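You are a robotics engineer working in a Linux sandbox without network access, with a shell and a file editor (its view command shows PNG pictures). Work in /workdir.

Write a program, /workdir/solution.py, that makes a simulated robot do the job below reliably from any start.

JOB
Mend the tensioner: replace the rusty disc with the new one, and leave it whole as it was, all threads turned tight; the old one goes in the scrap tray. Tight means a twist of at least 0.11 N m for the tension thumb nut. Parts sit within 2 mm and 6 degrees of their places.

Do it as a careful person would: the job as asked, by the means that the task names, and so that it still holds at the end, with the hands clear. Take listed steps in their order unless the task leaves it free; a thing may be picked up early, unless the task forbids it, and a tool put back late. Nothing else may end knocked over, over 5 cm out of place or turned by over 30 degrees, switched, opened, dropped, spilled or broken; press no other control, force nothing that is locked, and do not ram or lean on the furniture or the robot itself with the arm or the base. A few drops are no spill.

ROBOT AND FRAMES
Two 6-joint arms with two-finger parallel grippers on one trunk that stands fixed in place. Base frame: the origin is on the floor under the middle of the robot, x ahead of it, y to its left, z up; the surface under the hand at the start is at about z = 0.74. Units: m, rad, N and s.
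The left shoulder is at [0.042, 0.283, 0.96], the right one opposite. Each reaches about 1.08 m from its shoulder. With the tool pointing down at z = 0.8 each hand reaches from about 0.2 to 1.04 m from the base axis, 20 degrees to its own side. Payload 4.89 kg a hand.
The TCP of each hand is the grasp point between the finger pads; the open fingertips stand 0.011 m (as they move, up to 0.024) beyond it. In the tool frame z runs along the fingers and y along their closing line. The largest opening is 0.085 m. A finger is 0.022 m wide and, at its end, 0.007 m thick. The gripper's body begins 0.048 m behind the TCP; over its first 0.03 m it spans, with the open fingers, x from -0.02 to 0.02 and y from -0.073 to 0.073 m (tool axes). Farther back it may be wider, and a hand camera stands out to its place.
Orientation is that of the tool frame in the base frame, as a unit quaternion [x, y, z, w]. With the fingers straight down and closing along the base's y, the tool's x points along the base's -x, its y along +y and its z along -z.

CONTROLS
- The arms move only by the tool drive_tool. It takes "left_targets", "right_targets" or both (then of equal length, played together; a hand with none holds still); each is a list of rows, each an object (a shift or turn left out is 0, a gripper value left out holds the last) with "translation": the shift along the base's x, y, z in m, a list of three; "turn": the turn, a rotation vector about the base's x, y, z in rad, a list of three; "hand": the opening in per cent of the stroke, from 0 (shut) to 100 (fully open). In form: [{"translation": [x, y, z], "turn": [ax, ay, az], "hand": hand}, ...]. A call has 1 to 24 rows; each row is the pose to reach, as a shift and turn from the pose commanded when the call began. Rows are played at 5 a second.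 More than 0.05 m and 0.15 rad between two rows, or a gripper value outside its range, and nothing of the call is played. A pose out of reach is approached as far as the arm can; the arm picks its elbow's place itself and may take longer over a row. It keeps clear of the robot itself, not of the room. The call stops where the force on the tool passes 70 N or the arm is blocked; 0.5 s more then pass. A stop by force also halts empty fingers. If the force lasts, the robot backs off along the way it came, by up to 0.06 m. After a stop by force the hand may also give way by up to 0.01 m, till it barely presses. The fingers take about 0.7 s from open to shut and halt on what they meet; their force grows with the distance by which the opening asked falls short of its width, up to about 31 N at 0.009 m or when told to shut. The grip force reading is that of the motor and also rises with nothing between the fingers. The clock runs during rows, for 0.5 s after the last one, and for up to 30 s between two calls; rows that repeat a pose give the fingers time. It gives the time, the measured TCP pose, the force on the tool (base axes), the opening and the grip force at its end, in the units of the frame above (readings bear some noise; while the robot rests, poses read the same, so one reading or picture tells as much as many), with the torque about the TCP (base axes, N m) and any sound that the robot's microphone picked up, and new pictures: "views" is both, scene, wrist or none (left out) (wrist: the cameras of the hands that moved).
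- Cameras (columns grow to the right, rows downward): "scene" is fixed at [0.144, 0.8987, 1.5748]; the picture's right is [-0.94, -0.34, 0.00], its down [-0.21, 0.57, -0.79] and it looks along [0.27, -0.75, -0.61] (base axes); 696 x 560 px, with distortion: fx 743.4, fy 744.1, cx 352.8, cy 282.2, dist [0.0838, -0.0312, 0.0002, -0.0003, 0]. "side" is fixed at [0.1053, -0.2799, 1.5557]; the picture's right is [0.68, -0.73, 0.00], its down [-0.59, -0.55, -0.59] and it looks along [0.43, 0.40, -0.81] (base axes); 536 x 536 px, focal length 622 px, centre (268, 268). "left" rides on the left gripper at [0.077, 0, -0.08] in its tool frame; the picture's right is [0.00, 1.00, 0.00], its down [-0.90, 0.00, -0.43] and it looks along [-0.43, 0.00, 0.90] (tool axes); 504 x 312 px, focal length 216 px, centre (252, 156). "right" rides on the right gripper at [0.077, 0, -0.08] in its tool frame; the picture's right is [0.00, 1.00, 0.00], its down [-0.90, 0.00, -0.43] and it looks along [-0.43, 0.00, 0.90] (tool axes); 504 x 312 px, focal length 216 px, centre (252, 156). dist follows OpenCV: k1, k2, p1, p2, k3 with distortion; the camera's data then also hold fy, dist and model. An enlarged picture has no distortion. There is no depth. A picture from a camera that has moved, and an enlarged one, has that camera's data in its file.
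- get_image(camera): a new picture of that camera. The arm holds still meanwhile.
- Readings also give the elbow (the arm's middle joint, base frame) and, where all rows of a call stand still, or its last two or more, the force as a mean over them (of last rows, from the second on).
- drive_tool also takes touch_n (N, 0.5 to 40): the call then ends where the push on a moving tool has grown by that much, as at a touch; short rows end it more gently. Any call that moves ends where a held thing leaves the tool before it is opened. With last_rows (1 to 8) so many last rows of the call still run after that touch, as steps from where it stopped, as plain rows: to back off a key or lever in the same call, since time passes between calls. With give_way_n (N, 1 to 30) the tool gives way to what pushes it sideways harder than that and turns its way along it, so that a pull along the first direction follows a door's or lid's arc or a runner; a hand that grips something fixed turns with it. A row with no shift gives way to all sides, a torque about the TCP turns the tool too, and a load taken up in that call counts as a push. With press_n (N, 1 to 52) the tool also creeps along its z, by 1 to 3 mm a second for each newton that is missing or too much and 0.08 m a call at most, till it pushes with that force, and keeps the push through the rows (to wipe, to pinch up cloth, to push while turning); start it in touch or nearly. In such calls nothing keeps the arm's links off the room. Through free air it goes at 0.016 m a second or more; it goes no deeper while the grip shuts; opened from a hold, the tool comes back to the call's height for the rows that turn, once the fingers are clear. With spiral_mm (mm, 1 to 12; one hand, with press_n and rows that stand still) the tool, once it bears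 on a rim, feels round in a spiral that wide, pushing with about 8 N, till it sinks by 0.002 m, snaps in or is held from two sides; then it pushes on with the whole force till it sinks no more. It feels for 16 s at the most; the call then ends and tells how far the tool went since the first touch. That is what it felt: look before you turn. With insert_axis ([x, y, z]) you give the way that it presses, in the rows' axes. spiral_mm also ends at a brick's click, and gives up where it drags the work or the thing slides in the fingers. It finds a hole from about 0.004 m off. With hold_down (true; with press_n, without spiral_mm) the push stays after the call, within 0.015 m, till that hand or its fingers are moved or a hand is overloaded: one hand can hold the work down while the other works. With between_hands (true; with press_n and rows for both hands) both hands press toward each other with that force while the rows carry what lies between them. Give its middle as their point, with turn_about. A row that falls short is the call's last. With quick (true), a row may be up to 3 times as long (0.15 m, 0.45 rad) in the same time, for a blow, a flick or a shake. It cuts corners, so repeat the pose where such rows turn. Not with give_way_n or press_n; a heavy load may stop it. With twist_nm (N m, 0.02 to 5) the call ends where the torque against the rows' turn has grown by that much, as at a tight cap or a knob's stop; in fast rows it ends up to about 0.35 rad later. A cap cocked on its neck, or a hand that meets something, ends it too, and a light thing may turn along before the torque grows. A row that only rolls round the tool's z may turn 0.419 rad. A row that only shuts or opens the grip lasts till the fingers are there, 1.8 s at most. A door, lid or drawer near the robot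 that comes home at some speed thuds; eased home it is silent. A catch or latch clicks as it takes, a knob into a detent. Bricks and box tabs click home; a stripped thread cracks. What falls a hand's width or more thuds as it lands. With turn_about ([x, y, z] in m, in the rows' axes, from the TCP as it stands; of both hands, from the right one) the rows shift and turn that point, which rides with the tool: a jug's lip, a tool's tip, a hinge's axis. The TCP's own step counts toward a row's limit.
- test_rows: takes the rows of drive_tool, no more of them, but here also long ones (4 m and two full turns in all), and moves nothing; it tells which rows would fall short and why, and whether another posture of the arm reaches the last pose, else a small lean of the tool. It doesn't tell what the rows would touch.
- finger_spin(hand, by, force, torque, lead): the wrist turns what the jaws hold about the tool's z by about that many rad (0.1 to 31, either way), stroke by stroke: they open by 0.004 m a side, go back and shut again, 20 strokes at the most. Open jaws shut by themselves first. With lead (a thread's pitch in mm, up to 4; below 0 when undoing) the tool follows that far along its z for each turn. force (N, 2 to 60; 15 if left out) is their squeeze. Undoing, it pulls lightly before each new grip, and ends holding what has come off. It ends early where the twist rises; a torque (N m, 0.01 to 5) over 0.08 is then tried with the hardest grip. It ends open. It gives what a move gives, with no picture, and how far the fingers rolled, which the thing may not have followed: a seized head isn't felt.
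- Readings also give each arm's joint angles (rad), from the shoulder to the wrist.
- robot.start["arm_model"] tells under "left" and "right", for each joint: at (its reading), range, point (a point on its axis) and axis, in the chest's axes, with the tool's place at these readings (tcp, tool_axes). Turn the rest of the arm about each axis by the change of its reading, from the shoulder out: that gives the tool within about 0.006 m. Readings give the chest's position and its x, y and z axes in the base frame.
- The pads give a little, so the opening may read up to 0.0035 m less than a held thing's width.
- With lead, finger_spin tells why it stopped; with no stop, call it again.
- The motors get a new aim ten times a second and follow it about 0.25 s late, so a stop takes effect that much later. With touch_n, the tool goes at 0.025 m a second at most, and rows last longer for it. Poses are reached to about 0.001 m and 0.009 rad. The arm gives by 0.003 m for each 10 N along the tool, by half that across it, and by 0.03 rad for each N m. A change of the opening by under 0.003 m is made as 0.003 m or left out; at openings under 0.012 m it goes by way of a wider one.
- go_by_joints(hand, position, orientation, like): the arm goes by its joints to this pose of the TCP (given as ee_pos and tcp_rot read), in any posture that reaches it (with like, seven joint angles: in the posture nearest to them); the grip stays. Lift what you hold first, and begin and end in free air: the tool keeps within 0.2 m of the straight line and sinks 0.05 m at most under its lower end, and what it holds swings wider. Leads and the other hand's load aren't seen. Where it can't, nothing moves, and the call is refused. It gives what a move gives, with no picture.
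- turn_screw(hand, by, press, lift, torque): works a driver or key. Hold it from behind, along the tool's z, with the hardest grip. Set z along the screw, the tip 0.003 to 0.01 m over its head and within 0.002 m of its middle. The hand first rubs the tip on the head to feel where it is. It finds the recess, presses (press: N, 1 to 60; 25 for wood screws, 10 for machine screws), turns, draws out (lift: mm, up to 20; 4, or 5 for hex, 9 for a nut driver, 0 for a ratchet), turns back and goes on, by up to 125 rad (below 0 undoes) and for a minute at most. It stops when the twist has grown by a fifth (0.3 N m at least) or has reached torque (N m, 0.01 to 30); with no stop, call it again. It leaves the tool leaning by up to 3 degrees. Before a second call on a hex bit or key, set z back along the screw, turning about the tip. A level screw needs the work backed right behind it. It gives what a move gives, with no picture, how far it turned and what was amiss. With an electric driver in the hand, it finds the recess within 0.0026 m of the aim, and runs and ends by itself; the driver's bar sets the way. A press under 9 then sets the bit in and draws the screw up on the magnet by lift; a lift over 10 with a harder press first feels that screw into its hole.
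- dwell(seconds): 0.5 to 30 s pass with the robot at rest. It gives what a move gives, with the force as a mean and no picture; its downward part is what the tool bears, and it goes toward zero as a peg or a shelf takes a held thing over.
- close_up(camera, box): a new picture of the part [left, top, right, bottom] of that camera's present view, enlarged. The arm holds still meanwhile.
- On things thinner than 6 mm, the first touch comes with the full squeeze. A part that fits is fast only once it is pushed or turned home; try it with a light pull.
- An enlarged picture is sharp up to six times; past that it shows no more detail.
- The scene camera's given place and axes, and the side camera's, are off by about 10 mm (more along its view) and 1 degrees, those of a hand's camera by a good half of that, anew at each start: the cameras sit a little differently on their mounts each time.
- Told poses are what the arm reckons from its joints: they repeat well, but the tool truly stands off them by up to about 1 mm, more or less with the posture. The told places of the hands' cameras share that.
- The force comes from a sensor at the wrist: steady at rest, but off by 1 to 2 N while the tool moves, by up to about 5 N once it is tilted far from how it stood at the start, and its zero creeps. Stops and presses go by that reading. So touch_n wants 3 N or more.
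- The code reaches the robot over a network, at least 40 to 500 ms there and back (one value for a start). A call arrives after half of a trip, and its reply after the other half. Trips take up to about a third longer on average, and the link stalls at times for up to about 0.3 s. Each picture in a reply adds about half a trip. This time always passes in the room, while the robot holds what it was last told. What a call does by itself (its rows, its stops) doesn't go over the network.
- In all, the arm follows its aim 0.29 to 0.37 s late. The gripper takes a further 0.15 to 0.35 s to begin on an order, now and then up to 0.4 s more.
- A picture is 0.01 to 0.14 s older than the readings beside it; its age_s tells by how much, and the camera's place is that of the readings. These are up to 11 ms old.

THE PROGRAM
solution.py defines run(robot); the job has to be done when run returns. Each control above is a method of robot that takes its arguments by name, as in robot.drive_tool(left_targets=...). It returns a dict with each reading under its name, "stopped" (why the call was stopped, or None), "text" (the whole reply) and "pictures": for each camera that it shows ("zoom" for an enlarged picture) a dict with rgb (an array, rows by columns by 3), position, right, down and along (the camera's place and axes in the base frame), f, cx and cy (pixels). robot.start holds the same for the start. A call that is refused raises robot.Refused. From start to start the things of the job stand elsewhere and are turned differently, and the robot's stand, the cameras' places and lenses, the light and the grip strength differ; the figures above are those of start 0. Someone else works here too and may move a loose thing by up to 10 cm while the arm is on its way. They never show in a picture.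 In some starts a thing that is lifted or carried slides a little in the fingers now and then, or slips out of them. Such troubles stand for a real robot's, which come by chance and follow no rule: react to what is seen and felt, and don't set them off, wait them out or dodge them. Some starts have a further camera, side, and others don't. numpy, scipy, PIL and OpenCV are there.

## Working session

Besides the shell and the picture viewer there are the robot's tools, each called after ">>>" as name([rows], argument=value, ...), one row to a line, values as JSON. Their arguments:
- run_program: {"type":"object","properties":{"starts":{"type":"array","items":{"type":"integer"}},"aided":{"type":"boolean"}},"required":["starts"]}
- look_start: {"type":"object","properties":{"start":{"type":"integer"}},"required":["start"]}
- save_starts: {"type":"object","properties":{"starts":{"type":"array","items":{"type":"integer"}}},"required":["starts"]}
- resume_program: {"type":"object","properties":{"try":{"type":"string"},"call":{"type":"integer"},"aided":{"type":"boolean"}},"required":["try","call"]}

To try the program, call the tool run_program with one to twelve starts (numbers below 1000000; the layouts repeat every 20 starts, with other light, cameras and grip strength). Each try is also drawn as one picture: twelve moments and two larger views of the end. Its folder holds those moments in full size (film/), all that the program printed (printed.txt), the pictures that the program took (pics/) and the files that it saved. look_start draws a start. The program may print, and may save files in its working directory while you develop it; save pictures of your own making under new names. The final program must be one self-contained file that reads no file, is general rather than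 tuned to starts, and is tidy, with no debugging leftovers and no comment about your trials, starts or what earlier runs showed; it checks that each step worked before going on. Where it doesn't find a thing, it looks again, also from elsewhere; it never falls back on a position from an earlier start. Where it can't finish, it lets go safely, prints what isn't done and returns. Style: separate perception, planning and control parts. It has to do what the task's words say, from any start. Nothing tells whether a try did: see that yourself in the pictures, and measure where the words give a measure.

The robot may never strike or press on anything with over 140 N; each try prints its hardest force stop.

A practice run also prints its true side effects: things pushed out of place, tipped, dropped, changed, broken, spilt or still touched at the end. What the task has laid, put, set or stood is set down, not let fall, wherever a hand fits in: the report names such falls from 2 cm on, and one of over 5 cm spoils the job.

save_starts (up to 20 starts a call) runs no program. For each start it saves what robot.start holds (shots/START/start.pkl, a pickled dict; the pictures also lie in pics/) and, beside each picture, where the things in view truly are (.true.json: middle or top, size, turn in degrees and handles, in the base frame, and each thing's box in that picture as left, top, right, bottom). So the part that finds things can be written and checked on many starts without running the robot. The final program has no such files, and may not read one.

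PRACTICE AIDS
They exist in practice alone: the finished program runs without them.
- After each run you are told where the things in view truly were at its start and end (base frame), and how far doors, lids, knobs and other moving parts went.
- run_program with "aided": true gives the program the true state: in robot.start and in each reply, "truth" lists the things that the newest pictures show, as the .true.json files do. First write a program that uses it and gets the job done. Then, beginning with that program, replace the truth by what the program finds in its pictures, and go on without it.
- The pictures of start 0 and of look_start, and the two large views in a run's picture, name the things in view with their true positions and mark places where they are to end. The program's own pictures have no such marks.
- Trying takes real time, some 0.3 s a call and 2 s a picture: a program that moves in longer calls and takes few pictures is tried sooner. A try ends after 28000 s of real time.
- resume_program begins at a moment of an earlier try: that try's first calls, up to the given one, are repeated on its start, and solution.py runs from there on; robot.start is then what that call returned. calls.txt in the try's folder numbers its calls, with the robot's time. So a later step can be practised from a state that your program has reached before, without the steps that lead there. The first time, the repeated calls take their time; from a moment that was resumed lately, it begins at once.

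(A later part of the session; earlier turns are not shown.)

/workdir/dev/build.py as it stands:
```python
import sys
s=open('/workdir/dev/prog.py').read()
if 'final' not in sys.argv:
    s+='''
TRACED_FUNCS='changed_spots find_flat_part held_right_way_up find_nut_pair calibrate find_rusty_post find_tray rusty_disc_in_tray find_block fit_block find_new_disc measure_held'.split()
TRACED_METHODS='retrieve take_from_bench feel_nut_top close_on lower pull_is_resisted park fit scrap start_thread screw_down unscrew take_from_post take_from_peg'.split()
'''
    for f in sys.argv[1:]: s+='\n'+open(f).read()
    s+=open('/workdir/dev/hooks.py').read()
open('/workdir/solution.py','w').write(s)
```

>>> run_program(starts=[72,73,74,75,76,77,78,79,80,81,82,83])

```text
start 72: the program ran to its end; ended at 479 s after 254 calls; force stops 0; side effects: none; picture: runs/023_start72/film.png
truly, at the start (base frame, m): disc middle [0.419, 0.114, 0.764], turned -92.0 degrees; disc middle [0.565, 0.064, 0.783], turned -90.0 degrees; release washer middle [0.565, 0.064, 0.788], turned -90.0 degrees; tension spring middle [0.565, 0.064, 0.8], turned -90.0 degrees; disc middle [0.565, -0.004, 0.778], turned -90.0 degrees; disc middle [0.565, -0.004, 0.783], turned -90.0 degrees; release washer middle [0.565, -0.004, 0.788], turned -90.0 degrees; tension spring middle [0.565, -0.004, 0.8], turned -90.0 degrees; tension thumb nut middle [0.565, 0.064, 0.816], turned -90.0 degrees; tension thumb nut middle [0.565, -0.004, 0.816], turned -90.0 degrees; rusty disc middle [0.565, 0.064, 0.778], turned -90.0 degrees; scrap tray top [0.533, -0.125, 0.744], turned -114.0 degrees; die spring middle [0.605, -0.315, 0.762], turned -90.0 degrees; eyelet anvil middle [0.51, -0.285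, 0.76], turned -90.0 degrees; die spring middle [0.605, -0.38, 0.762], turned -90.0 degrees; hook anvil middle [0.51, -0.325, 0.76], turned -90.0 degrees
truly, at the end (base frame, m): disc middle [0.566, 0.064, 0.778], turned -135.0 degrees; disc middle [0.565, 0.063, 0.783], turned -90.0 degrees; release washer middle [0.565, 0.064, 0.788], turned -90.0 degrees; tension spring middle [0.565, 0.064, 0.8], turned -91.0 degrees; disc middle [0.565, -0.004, 0.778], turned -90.0 degrees; disc middle [0.565, -0.004, 0.783], turned -90.0 degrees; release washer middle [0.565, -0.004, 0.788], turned -90.0 degrees; tension spring middle [0.565, -0.004, 0.8], turned -90.0 degrees; tension thumb nut middle [0.565, 0.064, 0.816], turned 6.0 degrees; tension thumb nut middle [0.565, -0.004, 0.816], turned -90.0 degrees; rusty disc middle [0.534, -0.125, 0.746], turned -89.0 degrees; scrap tray top [0.533, -0.125, 0.744], turned -114.0 degrees; peg block middle [0.444, 0.158, 0.755], turned -92.0 degrees; eyelet anvil middle [0.51, -0.405, 0.76], turned -90.0 degrees; scrap tray middle [0.533, -0.125, 0.751], turned -114.0 degrees; eyelet anvil middle [0.51, -0.365, 0.76], turned -90.0 degrees
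The tensioner is mended and the rusty disc lies in the scrap tray.

start 73: the program ran to its end; ended at 510 s after 254 calls; force stops 0; side effects: none; picture: runs/023_start73/film.png
truly, at the start (base frame, m): disc middle [0.677, 0.209, 0.764], turned -82.0 degrees; disc middle [0.615, 0.114, 0.783], turned -90.0 degrees; release washer middle [0.615, 0.114, 0.788], turned -90.0 degrees; tension spring middle [0.615, 0.114, 0.8], turned -90.0 degrees; disc middle [0.615, 0.046, 0.778], turned -90.0 degrees; disc middle [0.615, 0.046, 0.783], turned -90.0 degrees; release washer middle [0.615, 0.046, 0.788], turned -90.0 degrees; tension spring middle [0.615, 0.046, 0.8], turned -90.0 degrees; tension thumb nut middle [0.615, 0.114, 0.816], turned -90.0 degrees; tension thumb nut middle [0.615, 0.046, 0.816], turned -90.0 degrees; rusty disc middle [0.615, 0.114, 0.778], turned -90.0 degrees; scrap tray top [0.539, -0.092, 0.744], turned -103.0 degrees; eyelet anvil middle [0.56, -0.235, 0.76], turned -90.0 degrees; hook anvil middle [0.56, -0.275, 0.76], turned -90.0 degrees; peg block middle [0.694, 0.257, 0.755], turned -82.0 degrees; eyelet anvil middle [0.56, -0.315, 0.76], turned -90.0 degrees
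truly, at the end (base frame, m): disc middle [0.615, 0.114, 0.778], turned -35.0 degrees; disc middle [0.615, 0.114, 0.783], turned -90.0 degrees; release washer middle [0.615, 0.114, 0.788], turned -91.0 degrees; tension spring middle [0.615, 0.114, 0.8], turned -90.0 degrees; disc middle [0.615, 0.046, 0.778], turned -90.0 degrees; disc middle [0.615, 0.046, 0.783], turned -90.0 degrees; release washer middle [0.615, 0.046, 0.788], turned -90.0 degrees; tension spring middle [0.615, 0.046, 0.8], turned -90.0 degrees; tension thumb nut middle [0.615, 0.114, 0.816], turned 13.0 degrees; tension thumb nut middle [0.615, 0.046, 0.816], turned -90.0 degrees; rusty disc middle [0.539, -0.091, 0.746], turned -90.0 degrees; scrap tray top [0.539, -0.092, 0.744], turned -103.0 degrees; scrap tray middle [0.539, -0.092, 0.751], turned -103.0 degrees; eyelet anvil middle [0.56, -0.355, 0.76], turned -90.0 degrees; hook punch middle [0.56, -0.705, 0.768], turned -90.0 degrees; eyelet anvil middle [0.56, -0.315, 0.76], turned -90.0 degrees
The tensioner is mended and the rusty disc lies in the scrap tray.

start 74: the program ran to its end; ended at 496 s after 254 calls; force stops 0; side effects: none; picture: runs/023_start74/film.png
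truly, at the start (base frame, m): disc middle [0.43, 0.176, 0.764], turned -116.0 degrees; disc middle [0.565, 0.064, 0.783], turned -90.0 degrees; release washer middle [0.565, 0.064, 0.788], turned -90.0 degrees; tension spring middle [0.565, 0.064, 0.8], turned -90.0 degrees; disc middle [0.565, -0.004, 0.778], turned -90.0 degrees; disc middle [0.565, -0.004, 0.783], turned -90.0 degrees; release washer middle [0.565, -0.004, 0.788], turned -90.0 degrees; tension spring middle [0.565, -0.004, 0.8], turned -90.0 degrees; tension thumb nut middle [0.565, 0.064, 0.816], turned -90.0 degrees; tension thumb nut middle [0.565, -0.004, 0.816], turned -90.0 degrees; rusty disc middle [0.565, 0.064, 0.778], turned -90.0 degrees; scrap tray top [0.445, -0.099, 0.744], turned -82.0 degrees; die spring middle [0.605, -0.315, 0.762], turned -90.0 degrees; die spring middle [0.605, -0.38, 0.762], turned -90.0 degrees; eyelet anvil middle [0.51, -0.285, 0.76], turned -90.0 degrees; hook anvil middle [0.51, -0.325, 0.76], turned -90.0 degrees
truly, at the end (base frame, m): disc middle [0.565, 0.064, 0.778], turned -135.0 degrees; disc middle [0.565, 0.064, 0.783], turned -89.0 degrees; release washer middle [0.565, 0.064, 0.788], turned -90.0 degrees; tension spring middle [0.566, 0.064, 0.8], turned -90.0 degrees; disc middle [0.565, -0.004, 0.778], turned -90.0 degrees; disc middle [0.565, -0.004, 0.783], turned -90.0 degrees; release washer middle [0.565, -0.004, 0.788], turned -90.0 degrees; tension spring middle [0.565, -0.004, 0.8], turned -90.0 degrees; tension thumb nut middle [0.565, 0.064, 0.816], turned 8.0 degrees; tension thumb nut middle [0.565, -0.004, 0.816], turned -90.0 degrees; rusty disc middle [0.446, -0.099, 0.746], turned -90.0 degrees; scrap tray top [0.445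, -0.099, 0.744], turned -82.0 degrees; scrap tray middle [0.445, -0.099, 0.751], turned -82.0 degrees; peg block middle [0.471, 0.206, 0.755], turned -116.0 degrees; eyelet anvil middle [0.51, -0.405, 0.76], turned -90.0 degrees; eyelet anvil middle [0.51, -0.365, 0.76], turned -90.0 degrees
The tensioner is mended and the rusty disc lies in the scrap tray.

start 75: the program ran to its end; ended at 210 s after 117 calls; force stops 0; side effects: none; picture: runs/023_start75/film.png
truly, at the start (base frame, m): disc middle [0.741, 0.25, 0.764], turned -91.0 degrees; disc middle [0.665, 0.164, 0.783], turned -90.0 degrees; release washer middle [0.665, 0.164, 0.788], turned -90.0 degrees; tension spring middle [0.665, 0.164, 0.8], turned -90.0 degrees; disc middle [0.665, 0.096, 0.778], turned -90.0 degrees; disc middle [0.665, 0.096, 0.783], turned -90.0 degrees; release washer middle [0.665, 0.096, 0.788], turned -90.0 degrees; tension spring middle [0.665, 0.096, 0.8], turned -90.0 degrees; tension thumb nut middle [0.665, 0.164, 0.816], turned -90.0 degrees; tension thumb nut middle [0.665, 0.096, 0.816], turned -90.0 degrees; rusty disc middle [0.665, 0.164, 0.778], turned -90.0 degrees; scrap tray top [0.733, 0.02, 0.744], turned 76.0 degrees; eyelet anvil middle [0.61, -0.185, 0.76], turned -90.0 degrees; peg block middle [0.765, 0.295, 0.755], turned -91.0 degrees; hook anvil middle [0.61, -0.225, 0.76], turned -90.0 degrees; eyelet anvil middle [0.61, -0.265, 0.76], turned -90.0 degrees
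truly, at the end (base frame, m): disc middle [0.741, 0.25, 0.764], turned -91.0 degrees; disc middle [0.665, 0.164, 0.783], turned -90.0 degrees; release washer middle [0.665, 0.164, 0.788], turned -90.0 degrees; tension spring middle [0.665, 0.164, 0.8], turned -90.0 degrees; disc middle [0.665, 0.096, 0.778], turned -90.0 degrees; disc middle [0.665, 0.096, 0.783], turned -90.0 degrees; release washer middle [0.665, 0.096, 0.788], turned -90.0 degrees; tension spring middle [0.665, 0.096, 0.8], turned -90.0 degrees; tension thumb nut middle [0.771, 0.325, 0.759], turned -167.0 degrees; tension thumb nut middle [0.665, 0.096, 0.816], turned -90.0 degrees; rusty disc middle [0.665, 0.164, 0.778], turned -90.0 degrees; scrap tray top [0.733, 0.02, 0.744], turned 76.0 degrees; eyelet anvil middle [0.61, -0.185, 0.76], turned -90.0 degrees; hook punch middle [0.61, -0.655, 0.768], turned -90.0 degrees; scrap tray middle [0.733, 0.02, 0.751], turned 76.0 degrees; eyelet punch middle [0.61, -0.695, 0.768], turned -90.0 degrees
Stopped: the thumb nut could not be gripped on its peg. Not done: take the thumb nut off; take the spring off; take the washer off; take the upper disc off; lay the rusty disc in the scrap tray; fit the new disc; fit the upper disc; fit the washer; fit the spring; start the thumb nut on its thread; turn the thumb nut tight.

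start 76: the program ran to its end; ended at 479 s after 254 calls; force stops 0; side effects: none; picture: runs/023_start76/film.png
truly, at the start (base frame, m): disc middle [0.441, 0.194, 0.764], turned -52.0 degrees; disc middle [0.565, 0.114, 0.783], turned -90.0 degrees; release washer middle [0.565, 0.114, 0.788], turned -90.0 degrees; tension spring middle [0.565, 0.114, 0.8], turned -90.0 degrees; disc middle [0.565, 0.046, 0.778], turned -90.0 degrees; disc middle [0.565, 0.046, 0.783], turned -90.0 degrees; release washer middle [0.565, 0.046, 0.788], turned -90.0 degrees; tension spring middle [0.565, 0.046, 0.8], turned -90.0 degrees; tension thumb nut middle [0.565, 0.114, 0.816], turned -90.0 degrees; tension thumb nut middle [0.565, 0.046, 0.816], turned -90.0 degrees; rusty disc middle [0.565, 0.114, 0.778], turned -90.0 degrees; scrap tray top [0.509, -0.082, 0.744], turned -104.0 degrees; die spring middle [0.605, -0.265, 0.762], turned -90.0 degrees; eyelet anvil middle [0.51, -0.235, 0.76], turned -90.0 degrees; hook anvil middle [0.51, -0.275, 0.76], turned -90.0 degrees; die spring middle [0.605, -0.33, 0.762], turned -90.0 degrees
truly, at the end (base frame, m): disc middle [0.565, 0.114, 0.778], turned -45.0 degrees; disc middle [0.564, 0.114, 0.783], turned -90.0 degrees; release washer middle [0.564, 0.114, 0.788], turned -90.0 degrees; tension spring middle [0.564, 0.114, 0.8], turned -89.0 degrees; disc middle [0.565, 0.046, 0.778], turned -90.0 degrees; disc middle [0.565, 0.046, 0.783], turned -90.0 degrees; release washer middle [0.565, 0.046, 0.788], turned -90.0 degrees; tension spring middle [0.565, 0.046, 0.8], turned -90.0 degrees; tension thumb nut middle [0.565, 0.114, 0.816], turned 8.0 degrees; tension thumb nut middle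 [0.565, 0.046, 0.816], turned -90.0 degrees; rusty disc middle [0.511, -0.082, 0.746], turned -90.0 degrees; scrap tray top [0.509, -0.082, 0.744], turned -104.0 degrees; scrap tray middle [0.509, -0.082, 0.751], turned -104.0 degrees; eyelet anvil middle [0.51, -0.355, 0.76], turned -90.0 degrees; peg block middle [0.432, 0.244, 0.755], turned -52.0 degrees; hook punch middle [0.51, -0.705, 0.768], turned -90.0 degrees
The tensioner is mended and the rusty disc lies in the scrap tray.

start 77: the program ran to its end; ended at 449 s after 254 calls; force stops 0; side effects: none; picture: runs/023_start77/film.png
truly, at the start (base frame, m): disc middle [0.448, 0.11, 0.764], turned -101.0 degrees; disc middle [0.615, 0.114, 0.783], turned -90.0 degrees; release washer middle [0.615, 0.114, 0.788], turned -90.0 degrees; tension spring middle [0.615, 0.114, 0.8], turned -90.0 degrees; disc middle [0.615, 0.046, 0.778], turned -90.0 degrees; disc middle [0.615, 0.046, 0.783], turned -90.0 degrees; release washer middle [0.615, 0.046, 0.788], turned -90.0 degrees; tension spring middle [0.615, 0.046, 0.8], turned -90.0 degrees; tension thumb nut middle [0.615, 0.114, 0.816], turned -90.0 degrees; tension thumb nut middle [0.615, 0.046, 0.816], turned -90.0 degrees; rusty disc middle [0.615, 0.114, 0.778], turned -90.0 degrees; scrap tray top [0.593, -0.103, 0.744], turned -85.0 degrees; eyelet anvil middle [0.56, -0.235, 0.76], turned -90.0 degrees; scrap tray middle [0.593, -0.103, 0.751], turned -85.0 degrees; leaflet middle [0.851, 0.185, 0.873], turned -103.0 degrees; hook anvil middle [0.56, -0.275, 0.76], turned -90.0 degrees
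truly, at the end (base frame, m): disc middle [0.615, 0.114, 0.778], turned -135.0 degrees; disc middle [0.615, 0.114, 0.783], turned -90.0 degrees; release washer middle [0.615, 0.114, 0.788], turned -91.0 degrees; tension spring middle [0.615, 0.114, 0.8], turned -91.0 degrees; disc middle [0.615, 0.046, 0.778], turned -90.0 degrees; disc middle [0.615, 0.046, 0.783], turned -90.0 degrees; release washer middle [0.615, 0.046, 0.788], turned -90.0 degrees; tension spring middle [0.615, 0.046, 0.8], turned -90.0 degrees; tension thumb nut middle [0.615, 0.114, 0.816], turned 13.0 degrees; tension thumb nut middle [0.615, 0.046, 0.816], turned -90.0 degrees; rusty disc middle [0.592, -0.103, 0.746], turned -90.0 degrees; scrap tray top [0.593, -0.103, 0.744], turned -85.0 degrees; peg block middle [0.479, 0.15, 0.755], turned -100.0 degrees; scrap tray middle [0.593, -0.103, 0.751], turned -85.0 degrees; eyelet anvil middle [0.56, -0.355, 0.76], turned -90.0 degrees; hook punch middle [0.56, -0.705, 0.768], turned -90.0 degrees
The tensioner is mended and the rusty disc lies in the scrap tray.

start 78: the program ran to its end; ended at 492 s after 255 calls; force stops 0; side effects: none; picture: runs/023_start78/film.png
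truly, at the start (base frame, m): disc middle [0.396, 0.163, 0.764], turned -109.0 degrees; disc middle [0.565, 0.064, 0.783], turned -90.0 degrees; release washer middle [0.565, 0.064, 0.788], turned -90.0 degrees; tension spring middle [0.565, 0.064, 0.8], turned -90.0 degrees; disc middle [0.565, -0.004, 0.778], turned -90.0 degrees; disc middle [0.565, -0.004, 0.783], turned -90.0 degrees; release washer middle [0.565, -0.004, 0.788], turned -90.0 degrees; tension spring middle [0.565, -0.004, 0.8], turned -90.0 degrees; tension thumb nut middle [0.565, 0.064, 0.816], turned -90.0 degrees; tension thumb nut middle [0.565, -0.004, 0.816], turned -90.0 degrees; rusty disc middle [0.565, 0.064, 0.778], turned -90.0 degrees; scrap tray top [0.455, -0.132, 0.744], turned -103.0 degrees; die spring middle [0.605, -0.315, 0.762], turned -90.0 degrees; eyelet anvil middle [0.51, -0.285, 0.76], turned -90.0 degrees; die spring middle [0.605, -0.38, 0.762], turned -90.0 degrees; hook anvil middle [0.51, -0.325, 0.76], turned -90.0 degrees
truly, at the end (base frame, m): disc middle [0.564, 0.064, 0.778], turned -137.0 degrees; disc middle [0.564, 0.064, 0.783], turned -90.0 degrees; release washer middle [0.565, 0.064, 0.788], turned -90.0 degrees; tension spring middle [0.564, 0.064, 0.8], turned -90.0 degrees; disc middle [0.565, -0.004, 0.778], turned -90.0 degrees; disc middle [0.565, -0.004, 0.783], turned -90.0 degrees; release washer middle [0.565, -0.004, 0.788], turned -90.0 degrees; tension spring middle [0.565, -0.004, 0.8], turned -90.0 degrees; tension thumb nut middle [0.565, 0.064, 0.816], turned 8.0 degrees; tension thumb nut middle [0.565, -0.004, 0.816], turned -90.0 degrees; rusty disc middle [0.456, -0.132, 0.746], turned -90.0 degrees; scrap tray top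 [0.455, -0.132, 0.744], turned -103.0 degrees; peg block middle [0.434, 0.198, 0.755], turned -109.0 degrees; eyelet anvil middle [0.51, -0.405, 0.76], turned -90.0 degrees; scrap tray middle [0.455, -0.132, 0.751], turned -103.0 degrees; eyelet anvil middle [0.51, -0.365, 0.76], turned -90.0 degrees
The tensioner is mended and the rusty disc lies in the scrap tray.

start 79: the program ran to its end; ended at 461 s after 254 calls; force stops 0; side effects: none; picture: runs/023_start79/film.png
truly, at the start (base frame, m): disc middle [0.459, 0.169, 0.764], turned -122.0 degrees; disc middle [0.565, 0.014, 0.783], turned -90.0 degrees; release washer middle [0.565, 0.014, 0.788], turned -90.0 degrees; tension spring middle [0.565, 0.014, 0.8], turned -90.0 degrees; disc middle [0.565, -0.054, 0.778], turned -90.0 degrees; disc middle [0.565, -0.054, 0.783], turned -90.0 degrees; release washer middle [0.565, -0.054, 0.788], turned -90.0 degrees; tension spring middle [0.565, -0.054, 0.8], turned -90.0 degrees; tension thumb nut middle [0.565, 0.014, 0.816], turned -90.0 degrees; tension thumb nut middle [0.565, -0.054, 0.816], turned -90.0 degrees; rusty disc middle [0.565, 0.014, 0.778], turned -90.0 degrees; scrap tray top [0.65, -0.015, 0.744], turned -86.0 degrees; eyelet anvil middle [0.51, -0.335, 0.76], turned -90.0 degrees; die spring middle [0.605, -0.365, 0.762], turned -90.0 degrees; leaflet middle [0.833, -0.088, 0.873], turned -86.0 degrees; hook anvil middle [0.51, -0.375, 0.76], turned -90.0 degrees
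truly, at the end (base frame, m): disc middle [0.565, 0.014, 0.778], turned -135.0 degrees; disc middle [0.565, 0.014, 0.783], turned -90.0 degrees; release washer middle [0.565, 0.014, 0.788], turned -90.0 degrees; tension spring middle [0.565, 0.014, 0.8], turned -89.0 degrees; disc middle [0.565, -0.054, 0.778], turned -90.0 degrees; disc middle [0.565, -0.054, 0.783], turned -90.0 degrees; release washer middle [0.565, -0.054, 0.788], turned -90.0 degrees; tension spring middle [0.565, -0.054, 0.8], turned -90.0 degrees; tension thumb nut middle [0.565, 0.014, 0.816], turned 7.0 degrees; tension thumb nut middle [0.565, -0.054, 0.816], turned -90.0 degrees; rusty disc middle [0.65, -0.015, 0.746], turned -90.0 degrees; scrap tray top [0.65, -0.015, 0.744], turned -86.0 degrees; eyelet anvil middle [0.51, -0.455, 0.76], turned -90.0 degrees; peg block middle [0.503, 0.194, 0.755], turned -122.0 degrees; eyelet anvil middle [0.51, -0.415, 0.76], turned -90.0 degrees; hook anvil middle [0.51, -0.375, 0.76], turned -90.0 degrees
The tensioner is mended and the rusty disc lies in the scrap tray.

start 80: the program ran to its end; ended at 471 s after 254 calls; force stops 0; side effects: none; picture: runs/023_start80/film.png
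truly, at the start (base frame, m): disc middle [0.458, 0.129, 0.764], turned -110.0 degrees; disc middle [0.565, 0.014, 0.783], turned -90.0 degrees; release washer middle [0.565, 0.014, 0.788], turned -90.0 degrees; tension spring middle [0.565, 0.014, 0.8], turned -90.0 degrees; disc middle [0.565, -0.054, 0.778], turned -90.0 degrees; disc middle [0.565, -0.054, 0.783], turned -90.0 degrees; release washer middle [0.565, -0.054, 0.788], turned -90.0 degrees; tension spring middle [0.565, -0.054, 0.8], turned -90.0 degrees; tension thumb nut middle [0.565, 0.014, 0.816], turned -90.0 degrees; tension thumb nut middle [0.565, -0.054, 0.816], turned -90.0 degrees; rusty disc middle [0.565, 0.014, 0.778], turned -90.0 degrees; scrap tray top [0.442, -0.093, 0.744], turned 179.0 degrees; die spring middle [0.605, -0.365, 0.762], turned -90.0 degrees; die spring middle [0.605, -0.43, 0.762], turned -90.0 degrees; eyelet anvil middle [0.51, -0.335, 0.76], turned -90.0 degrees; hook anvil middle [0.51, -0.375, 0.76], turned -90.0 degrees
truly, at the end (base frame, m): disc middle [0.565, 0.014, 0.778], turned -136.0 degrees; disc middle [0.565, 0.014, 0.783], turned -90.0 degrees; release washer middle [0.565, 0.014, 0.788], turned -90.0 degrees; tension spring middle [0.565, 0.014, 0.8], turned -90.0 degrees; disc middle [0.565, -0.054, 0.778], turned -90.0 degrees; disc middle [0.565, -0.054, 0.783], turned -90.0 degrees; release washer middle [0.565, -0.054, 0.788], turned -90.0 degrees; tension spring middle [0.565, -0.054, 0.8], turned -90.0 degrees; tension thumb nut middle [0.565, 0.014, 0.816], turned 1.0 degrees; tension thumb nut middle [0.565, -0.054, 0.816], turned -90.0 degrees; rusty disc middle [0.443, -0.093, 0.746], turned -104.0 degrees; scrap tray top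 [0.442, -0.093, 0.744], turned 179.0 degrees; peg block middle [0.496, 0.164, 0.755], turned -110.0 degrees; eyelet anvil middle [0.51, -0.455, 0.76], turned -90.0 degrees; eyelet anvil middle [0.51, -0.415, 0.76], turned -90.0 degrees; scrap tray middle [0.442, -0.093, 0.751], turned 179.0 degrees
The tensioner is mended and the rusty disc lies in the scrap tray.

start 81: the program ran to its end; ended at 454 s after 255 calls; force stops 0; side effects: none; picture: runs/023_start81/film.png
truly, at the start (base frame, m): disc middle [0.452, 0.133, 0.764], turned -91.0 degrees; disc middle [0.565, 0.014, 0.783], turned -90.0 degrees; release washer middle [0.565, 0.014, 0.788], turned -90.0 degrees; tension spring middle [0.565, 0.014, 0.8], turned -90.0 degrees; disc middle [0.565, -0.054, 0.778], turned -90.0 degrees; disc middle [0.565, -0.054, 0.783], turned -90.0 degrees; release washer middle [0.565, -0.054, 0.788], turned -90.0 degrees; tension spring middle [0.565, -0.054, 0.8], turned -90.0 degrees; tension thumb nut middle [0.565, 0.014, 0.816], turned -90.0 degrees; tension thumb nut middle [0.565, -0.054, 0.816], turned -90.0 degrees; rusty disc middle [0.565, 0.014, 0.778], turned -90.0 degrees; scrap tray top [0.448, -0.09, 0.744], turned -83.0 degrees; peg block middle [0.477, 0.177, 0.755], turned -91.0 degrees; die spring middle [0.605, -0.365, 0.762], turned -90.0 degrees; die spring middle [0.605, -0.43, 0.762], turned -90.0 degrees; eyelet anvil middle [0.51, -0.335, 0.76], turned -90.0 degrees
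truly, at the end (base frame, m): disc middle [0.564, 0.014, 0.778], turned -135.0 degrees; disc middle [0.564, 0.014, 0.783], turned -90.0 degrees; release washer middle [0.565, 0.014, 0.788], turned -108.0 degrees; tension spring middle [0.564, 0.014, 0.8], turned -90.0 degrees; disc middle [0.565, -0.054, 0.778], turned -90.0 degrees; disc middle [0.565, -0.054, 0.783], turned -90.0 degrees; release washer middle [0.565, -0.054, 0.788], turned -90.0 degrees; tension spring middle [0.565, -0.054, 0.8], turned -90.0 degrees; tension thumb nut middle [0.565, 0.014, 0.816], turned -2.0 degrees; tension thumb nut middle [0.565, -0.054, 0.816], turned -90.0 degrees; rusty disc middle [0.448, -0.091, 0.746], turned -90.0 degrees; scrap tray top [0.448, -0.09, 0.744], turned -83.0 degrees; peg block middle [0.477, 0.177, 0.755], turned -91.0 degrees; eyelet anvil middle [0.51, -0.455, 0.76], turned -90.0 degrees; scrap tray middle [0.448, -0.09, 0.751], turned -83.0 degrees; eyelet anvil middle [0.51, -0.415, 0.76], turned -90.0 degrees
The tensioner is mended and the rusty disc lies in the scrap tray.

start 82: the program ran to its end; ended at 567 s after 254 calls; force stops 0; side effects: none; picture: runs/023_start82/film.png
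truly, at the start (base frame, m): disc middle [0.562, 0.223, 0.764], turned -95.0 degrees; disc middle [0.565, 0.064, 0.783], turned -90.0 degrees; release washer middle [0.565, 0.064, 0.788], turned -90.0 degrees; tension spring middle [0.565, 0.064, 0.8], turned -90.0 degrees; disc middle [0.565, -0.004, 0.778], turned -90.0 degrees; disc middle [0.565, -0.004, 0.783], turned -90.0 degrees; release washer middle [0.565, -0.004, 0.788], turned -90.0 degrees; tension spring middle [0.565, -0.004, 0.8], turned -90.0 degrees; tension thumb nut middle [0.565, 0.064, 0.816], turned -90.0 degrees; tension thumb nut middle [0.565, -0.004, 0.816], turned -90.0 degrees; rusty disc middle [0.565, 0.064, 0.778], turned -90.0 degrees; scrap tray top [0.599, -0.136, 0.744], turned -129.0 degrees; peg block middle [0.59, 0.265, 0.755], turned -95.0 degrees; scrap tray middle [0.599, -0.136, 0.751], turned -129.0 degrees; eyelet anvil middle [0.51, -0.285, 0.76], turned -90.0 degrees; die spring middle [0.605, -0.315, 0.762], turned -90.0 degrees
truly, at the end (base frame, m): disc middle [0.565, 0.064, 0.778], turned -135.0 degrees; disc middle [0.564, 0.064, 0.783], turned -90.0 degrees; release washer middle [0.565, 0.064, 0.788], turned -91.0 degrees; tension spring middle [0.564, 0.064, 0.8], turned -91.0 degrees; disc middle [0.565, -0.004, 0.778], turned -90.0 degrees; disc middle [0.565, -0.004, 0.783], turned -90.0 degrees; release washer middle [0.565, -0.004, 0.788], turned -90.0 degrees; tension spring middle [0.565, -0.004, 0.8], turned -90.0 degrees; tension thumb nut middle [0.565, 0.064, 0.816], turned -1.0 degrees; tension thumb nut middle [0.565, -0.004, 0.816], turned -90.0 degrees; rusty disc middle [0.599, -0.137, 0.746], turned -106.0 degrees; scrap tray top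 [0.599, -0.136, 0.744], turned -129.0 degrees; eyelet anvil middle [0.51, -0.405, 0.76], turned -90.0 degrees; eyelet anvil middle [0.51, -0.365, 0.76], turned -90.0 degrees; hook anvil middle [0.51, -0.325, 0.76], turned -90.0 degrees; scrap tray middle [0.599, -0.136, 0.751], turned -129.0 degrees
The tensioner is mended and the rusty disc lies in the scrap tray.

start 83: the program ran to its end; ended at 492 s after 254 calls; force stops 0; side effects: none; picture: runs/023_start83/film.png
truly, at the start (base frame, m): disc middle [0.513, 0.164, 0.764], turned -90.0 degrees; disc middle [0.565, 0.014, 0.783], turned -90.0 degrees; release washer middle [0.565, 0.014, 0.788], turned -90.0 degrees; tension spring middle [0.565, 0.014, 0.8], turned -90.0 degrees; disc middle [0.565, -0.054, 0.778], turned -90.0 degrees; disc middle [0.565, -0.054, 0.783], turned -90.0 degrees; release washer middle [0.565, -0.054, 0.788], turned -90.0 degrees; tension spring middle [0.565, -0.054, 0.8], turned -90.0 degrees; tension thumb nut middle [0.565, 0.014, 0.816], turned -90.0 degrees; tension thumb nut middle [0.565, -0.054, 0.816], turned -90.0 degrees; rusty disc middle [0.565, 0.014, 0.778], turned -90.0 degrees; scrap tray top [0.536, -0.223, 0.744], turned -75.0 degrees; eyelet anvil middle [0.51, -0.335, 0.76], turned -90.0 degrees; hook anvil middle [0.51, -0.375, 0.76], turned -90.0 degrees; die spring middle [0.605, -0.365, 0.762], turned -90.0 degrees; eyelet anvil middle [0.51, -0.415, 0.76], turned -90.0 degrees
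truly, at the end (base frame, m): disc middle [0.565, 0.014, 0.778], turned -45.0 degrees; disc middle [0.565, 0.014, 0.783], turned -90.0 degrees; release washer middle [0.565, 0.014, 0.788], turned -90.0 degrees; tension spring middle [0.565, 0.014, 0.8], turned -90.0 degrees; disc middle [0.565, -0.054, 0.778], turned -90.0 degrees; disc middle [0.565, -0.054, 0.783], turned -90.0 degrees; release washer middle [0.565, -0.054, 0.788], turned -90.0 degrees; tension spring middle [0.565, -0.054, 0.8], turned -90.0 degrees; tension thumb nut middle [0.565, 0.014, 0.816], turned 6.0 degrees; tension thumb nut middle [0.565, -0.054, 0.816], turned -90.0 degrees; rusty disc middle [0.537, -0.223, 0.746], turned -90.0 degrees; scrap tray top [0.536, -0.223, 0.744], turned -75.0 degrees; eyelet anvil middle [0.51, -0.455, 0.76], turned -90.0 degrees; eyelet anvil middle [0.51, -0.415, 0.76], turned -90.0 degrees; peg block middle [0.537, 0.21, 0.755], turned -90.0 degrees; hook anvil middle [0.51, -0.375, 0.76], turned -90.0 degrees
The tensioner is mended and the rusty disc lies in the scrap tray.
```

```bash
cd /workdir/runs/023_start75 && ls . pics film | head -70; sed -n '60,120p' calls.txt | cut -c1-260
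```

```text
.:
calls.txt
film
film.png
pics
printed.txt
solution.py

film:
00_0s.png
01_18s.png
02_34s.png
03_54s.png
04_66s.png
05_86s.png
06_99s.png
07_120s.png
08_134s.png
09_161s.png
10_180s.png
11_210s.png

pics:
000_left.json
000_left.png
000_right.json
000_right.png
000_scene.json
000_scene.png
000_side.json
000_side.png
004_zoom.json
004_zoom.png
006_zoom.json
006_zoom.png
009_zoom.json
009_zoom.png
012_zoom.json
012_zoom.png
014_zoom.json
014_zoom.png
017_zoom.json
017_zoom.png
019_zoom.json
019_zoom.png
029_zoom.json
029_zoom.png
032_zoom.json
032_zoom.png
034_zoom.json
034_zoom.png
036_zoom.json
036_zoom.png
039_zoom.json
039_zoom.png
104_zoom.json
104_zoom.png
111_zoom.json
111_zoom.png
114_zoom.json
114_zoom.png
116_zoom.json
116_zoom.png
118_zoom.json
118_zoom.png
125_zoom.json
125_zoom.png
127_zoom.json
127_zoom.png
134_zoom.json
60 113.5 s drive_tool
61 114.7 s drive_tool
62 116.1 s drive_tool
63 119.8 s drive_tool
64 121.2 s drive_tool
65 124.8 s drive_tool
66 126.4 s drive_tool
67 127.6 s drive_tool
68 129.1 s drive_tool
69 132.7 s drive_tool
70 134.1 s drive_tool
71 137.7 s drive_tool
72 139.2 s drive_tool
73 140.4 s drive_tool
74 141.8 s drive_tool
75 145.5 s drive_tool
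76 147.1 s drive_tool
77 150.7 s drive_tool
78 152.7 s drive_tool
79 154.1 s drive_tool
80 156.3 s drive_tool
81 158.3 s drive_tool
82 158.5 s close_up
83 160.7 s drive_tool
84 162.3 s drive_tool
85 163.7 s drive_tool
86 165.0 s drive_tool
87 167.6 s drive_tool
88 167.8 s close_up
89 170.2 s drive_tool
90 170.3 s close_up
91 172.6 s drive_tool
92 172.7 s close_up
93 175.1 s drive_tool
94 175.3 s close_up
95 176.6 s drive_tool
96 178.6 s drive_tool
97 179.6 s drive_tool
98 181.6 s drive_tool
99 183.8 s drive_tool
100 184.0 s close_up
101 186.3 s drive_tool
102 186.5 s close_up
103 187.9 s drive_tool
104 189.8 s drive_tool
105 190.9 s drive_tool
106 192.9 s drive_tool
107 195.1 s drive_tool
108 195.3 s close_up
109 197.6 s drive_tool
110 197.8 s close_up
111 199.1 s drive_tool
112 201.2 s drive_tool
113 202.2 s drive_tool
114 204.3 s drive_tool
115 205.9 s drive_tool
116 207.1 s drive_tool
117 210.3 s drive_tool
```

View /workdir/runs/023_start75/film.png

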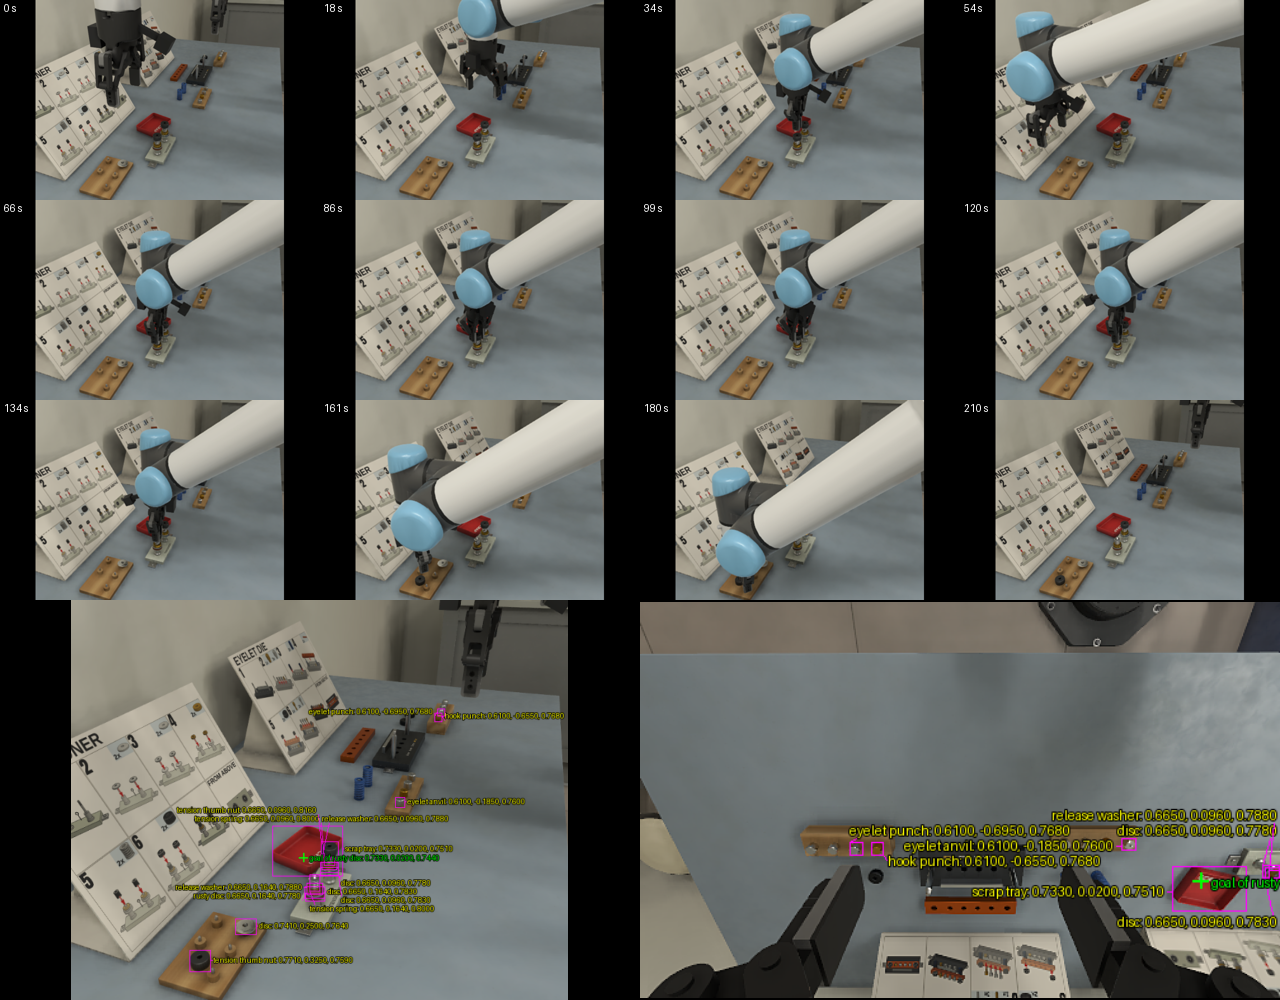

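```bash
cd /workdir/runs/023_start75 && ls pics | grep png | tail -14; cat ../../dev/mont.py | head -20; cat ../../dev/hooks.py
```

```text
029_zoom.png
032_zoom.png
034_zoom.png
036_zoom.png
039_zoom.png
104_zoom.png
111_zoom.png
114_zoom.png
116_zoom.png
118_zoom.png
125_zoom.png
127_zoom.png
134_zoom.png
136_zoom.png
import sys,cv2,numpy as np
def mont(ims,cols,w=None):
    if w: ims=[cv2.resize(i,(w,int(i.shape[0]*w/i.shape[1])),interpolation=cv2.INTER_AREA if w<i.shape[1] else cv2.INTER_CUBIC) for i in ims]
    H=max(i.shape[0] for i in ims);W=max(i.shape[1] for i in ims)
    rows=(len(ims)+cols-1)//cols
    o=np.zeros((rows*H,cols*W,3),np.uint8)
    for k,i in enumerate(ims): o[k//cols*H:k//cols*H+i.shape[0],k%cols*W:k%cols*W+i.shape[1]]=i
    return o
if __name__=='__main__':
    out,cols,w=sys.argv[1],int(sys.argv[2]),int(sys.argv[3])
    ims=[]
    for f in sys.argv[4:]:
        i=cv2.imread(f)
        if w: i=cv2.resize(i,(w,int(i.shape[0]*w/i.shape[1])),interpolation=cv2.INTER_AREA)
        cv2.putText(i,f[-28:],(3,12),0,0.4,(0,255,255),1); ims.append(i)
    cv2.imwrite(out,mont(ims,cols))


# ---------------- development hooks ----------------
import pickle as _pk, sys as _sys, traceback as _tb, time as _time
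_LOG=[]
def _log(*a):
    _LOG.append(' '.join(str(x) for x in a))
def _fmt(x):
    if isinstance(x,Pose): return f"({(x.pos*1000).round(1).tolist()} r{np.degrees(rotvec(x.rot)).round(1).tolist()})"
    if isinstance(x,np.ndarray): return str((x*1000).round(1).tolist())
    if isinstance(x,(tuple,list)): return '['+' '.join(map(_fmt,x))+']'
    if isinstance(x,(float,np.floating)): return f"{x:.4f}"
    if isinstance(x,Part): return x.name
    if isinstance(x,View): return 'view'
    return str(x)[:60]
class _Rec:
    def __init__(s,r): s.r=r; s.start=r.start; s.Refused=r.Refused; s.calls=[]; s.ev=[]
    def __getattr__(s,name):
        def f(**kw):
            rep=getattr(s.r,name)(**kw)
            lite={k:v for k,v in rep.items() if k!='pictures'}; lite['pictures']={c:{k:v for k,v in p.items() if k!='rgb'} for c,p in rep.get('pictures',{}).items()}
            s.calls.append((name,kw,lite))
            extra=[x for x in rep['text'].split('\n') if x.strip() and "an f, cx" not in x and not x.startswith(('left_','right_','chest','t:','left joints','right joints','stopped','picture','zoom'))]
            opts={k:v for k,v in kw.items() if not k.endswith('targets') and k not in('box','camera','hand')}
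            _log(f"  #{len(s.calls)} {name[:6]} t{rep.get('t')} {rep.get('left_ee_pos')} j{(rep.get('left_joint angles') or [0])[-1]} w{rep.get('left_gripper_width')} F{rep.get('left_force')} T{(rep.get('left_torque') or [0])[-1]}",opts or '',(rep.get("stopped") or "").replace("the force on the tool changed by as much as was asked","touch").split("; the commanded")[0][:160],[e[:200] for e in extra] or '')
            return rep
        return f
def _trace(f,name):
    def g(*a,**k):
        try: r=f(*a,**k)
        except Exception as e:
            _log('*',name,'raised',repr(e)); raise
        _log('*',name,*[_fmt(x) for x in a if isinstance(x,Part)],'->',_fmt(r)); return r
    return g
for _n in TRACED_FUNCS:
    if _n in globals(): globals()[_n]=_trace(globals()[_n],_n)
for _n in TRACED_METHODS:
    if hasattr(Repair,_n): setattr(Repair,_n,_trace(getattr(Repair,_n),_n))
_run=run
def run(robot):
    rec=_Rec(robot); t=_time.time()
    try: _run(rec)
    except Exception: print(_tb.format_exc()[-1200:])
    finally:
        open('log.txt','w').write('\n'.join(_LOG)+'\n')
        _pk.dump(({**robot.start,'pictures':{'left':robot.start['pictures']['left'],'right':robot.start['pictures']['right']}},rec.calls),open('rec.pkl','wb'))
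        print('calls',len(rec.calls),'sim',rec.calls[-1][2].get('t'),'real',round(_time.time()-t))
```

```bash
cd /workdir/runs/023_start75/pics && python3 ../../../dev/mont.py ../../../dev/m1.png 3 504 104_zoom.png 111_zoom.png 114_zoom.png 116_zoom.png 118_zoom.png 029_zoom.png && cd /workdir && python3 dev/build.py
```

```text
(no output)
```

View /workdir/dev/m1.png

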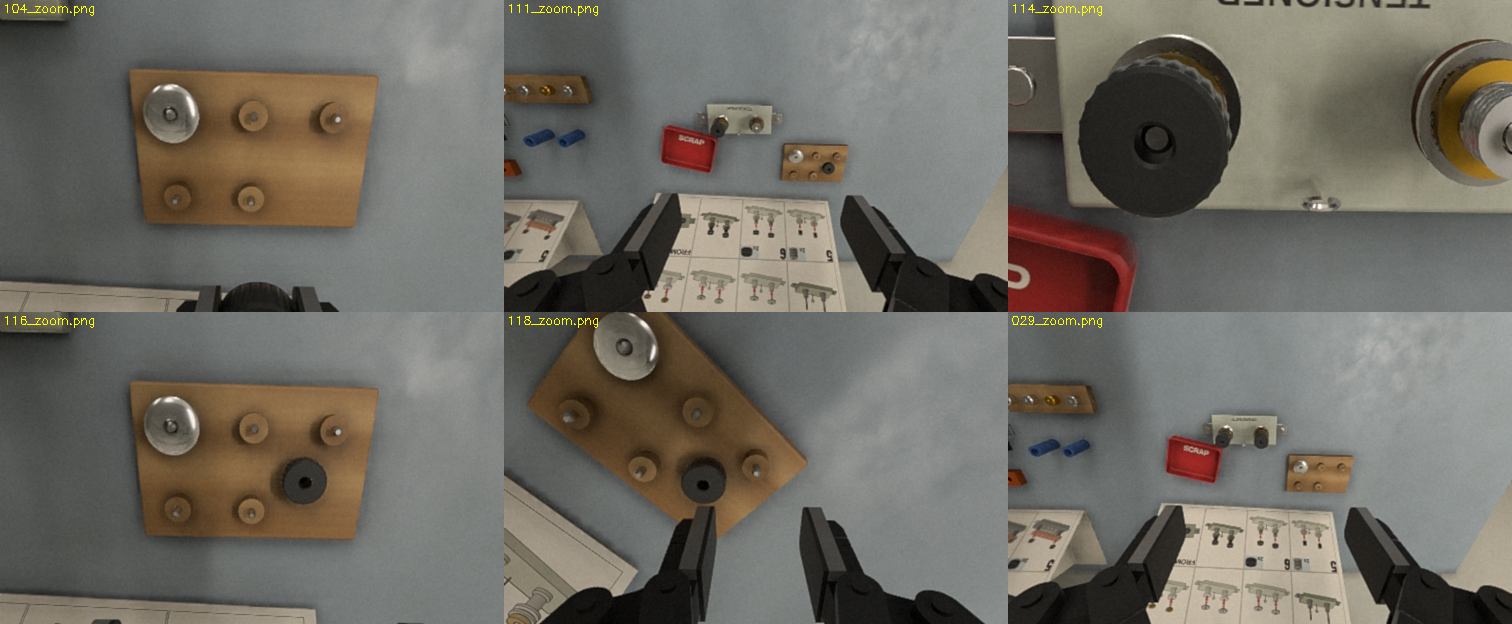

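>>> run_program(starts=[75])

```text
start 75: the program ran to its end; ended at 499 s after 257 calls; force stops 0; side effects: none; picture: runs/024_start75/film.png
truly, at the start (base frame, m): disc middle [0.741, 0.25, 0.764], turned -91.0 degrees; disc middle [0.665, 0.164, 0.783], turned -90.0 degrees; release washer middle [0.665, 0.164, 0.788], turned -90.0 degrees; tension spring middle [0.665, 0.164, 0.8], turned -90.0 degrees; disc middle [0.665, 0.096, 0.778], turned -90.0 degrees; disc middle [0.665, 0.096, 0.783], turned -90.0 degrees; release washer middle [0.665, 0.096, 0.788], turned -90.0 degrees; tension spring middle [0.665, 0.096, 0.8], turned -90.0 degrees; tension thumb nut middle [0.665, 0.164, 0.816], turned -90.0 degrees; tension thumb nut middle [0.665, 0.096, 0.816], turned -90.0 degrees; rusty disc middle [0.665, 0.164, 0.778], turned -90.0 degrees; scrap tray top [0.733, 0.02, 0.744], turned 76.0 degrees; eyelet anvil middle [0.61, -0.185, 0.76], turned -90.0 degrees; peg block middle [0.765, 0.295, 0.755], turned -91.0 degrees; hook anvil middle [0.61, -0.225, 0.76], turned -90.0 degrees; eyelet anvil middle [0.61, -0.265, 0.76], turned -90.0 degrees
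truly, at the end (base frame, m): disc middle [0.664, 0.164, 0.778], turned -135.0 degrees; disc middle [0.665, 0.163, 0.783], turned -90.0 degrees; release washer middle [0.665, 0.163, 0.788], turned -88.0 degrees; tension spring middle [0.664, 0.164, 0.8], turned -90.0 degrees; disc middle [0.665, 0.096, 0.778], turned -90.0 degrees; disc middle [0.665, 0.096, 0.783], turned -90.0 degrees; release washer middle [0.665, 0.096, 0.788], turned -90.0 degrees; tension spring middle [0.665, 0.096, 0.8], turned -90.0 degrees; tension thumb nut middle [0.665, 0.164, 0.816], turned 15.0 degrees; tension thumb nut middle [0.665, 0.096, 0.816], turned -90.0 degrees; rusty disc middle [0.734, 0.02, 0.746], turned -90.0 degrees; scrap tray top [0.733, 0.02, 0.744], turned 76.0 degrees; hook punch middle [0.61, -0.655, 0.768], turned -90.0 degrees; eyelet anvil middle [0.61, -0.185, 0.76], turned -90.0 degrees; scrap tray middle [0.733, 0.02, 0.751], turned 76.0 degrees; eyelet punch middle [0.61, -0.695, 0.768], turned -90.0 degrees
The tensioner is mended and the rusty disc lies in the scrap tray.
calls 257 sim 498.9 real 616
```

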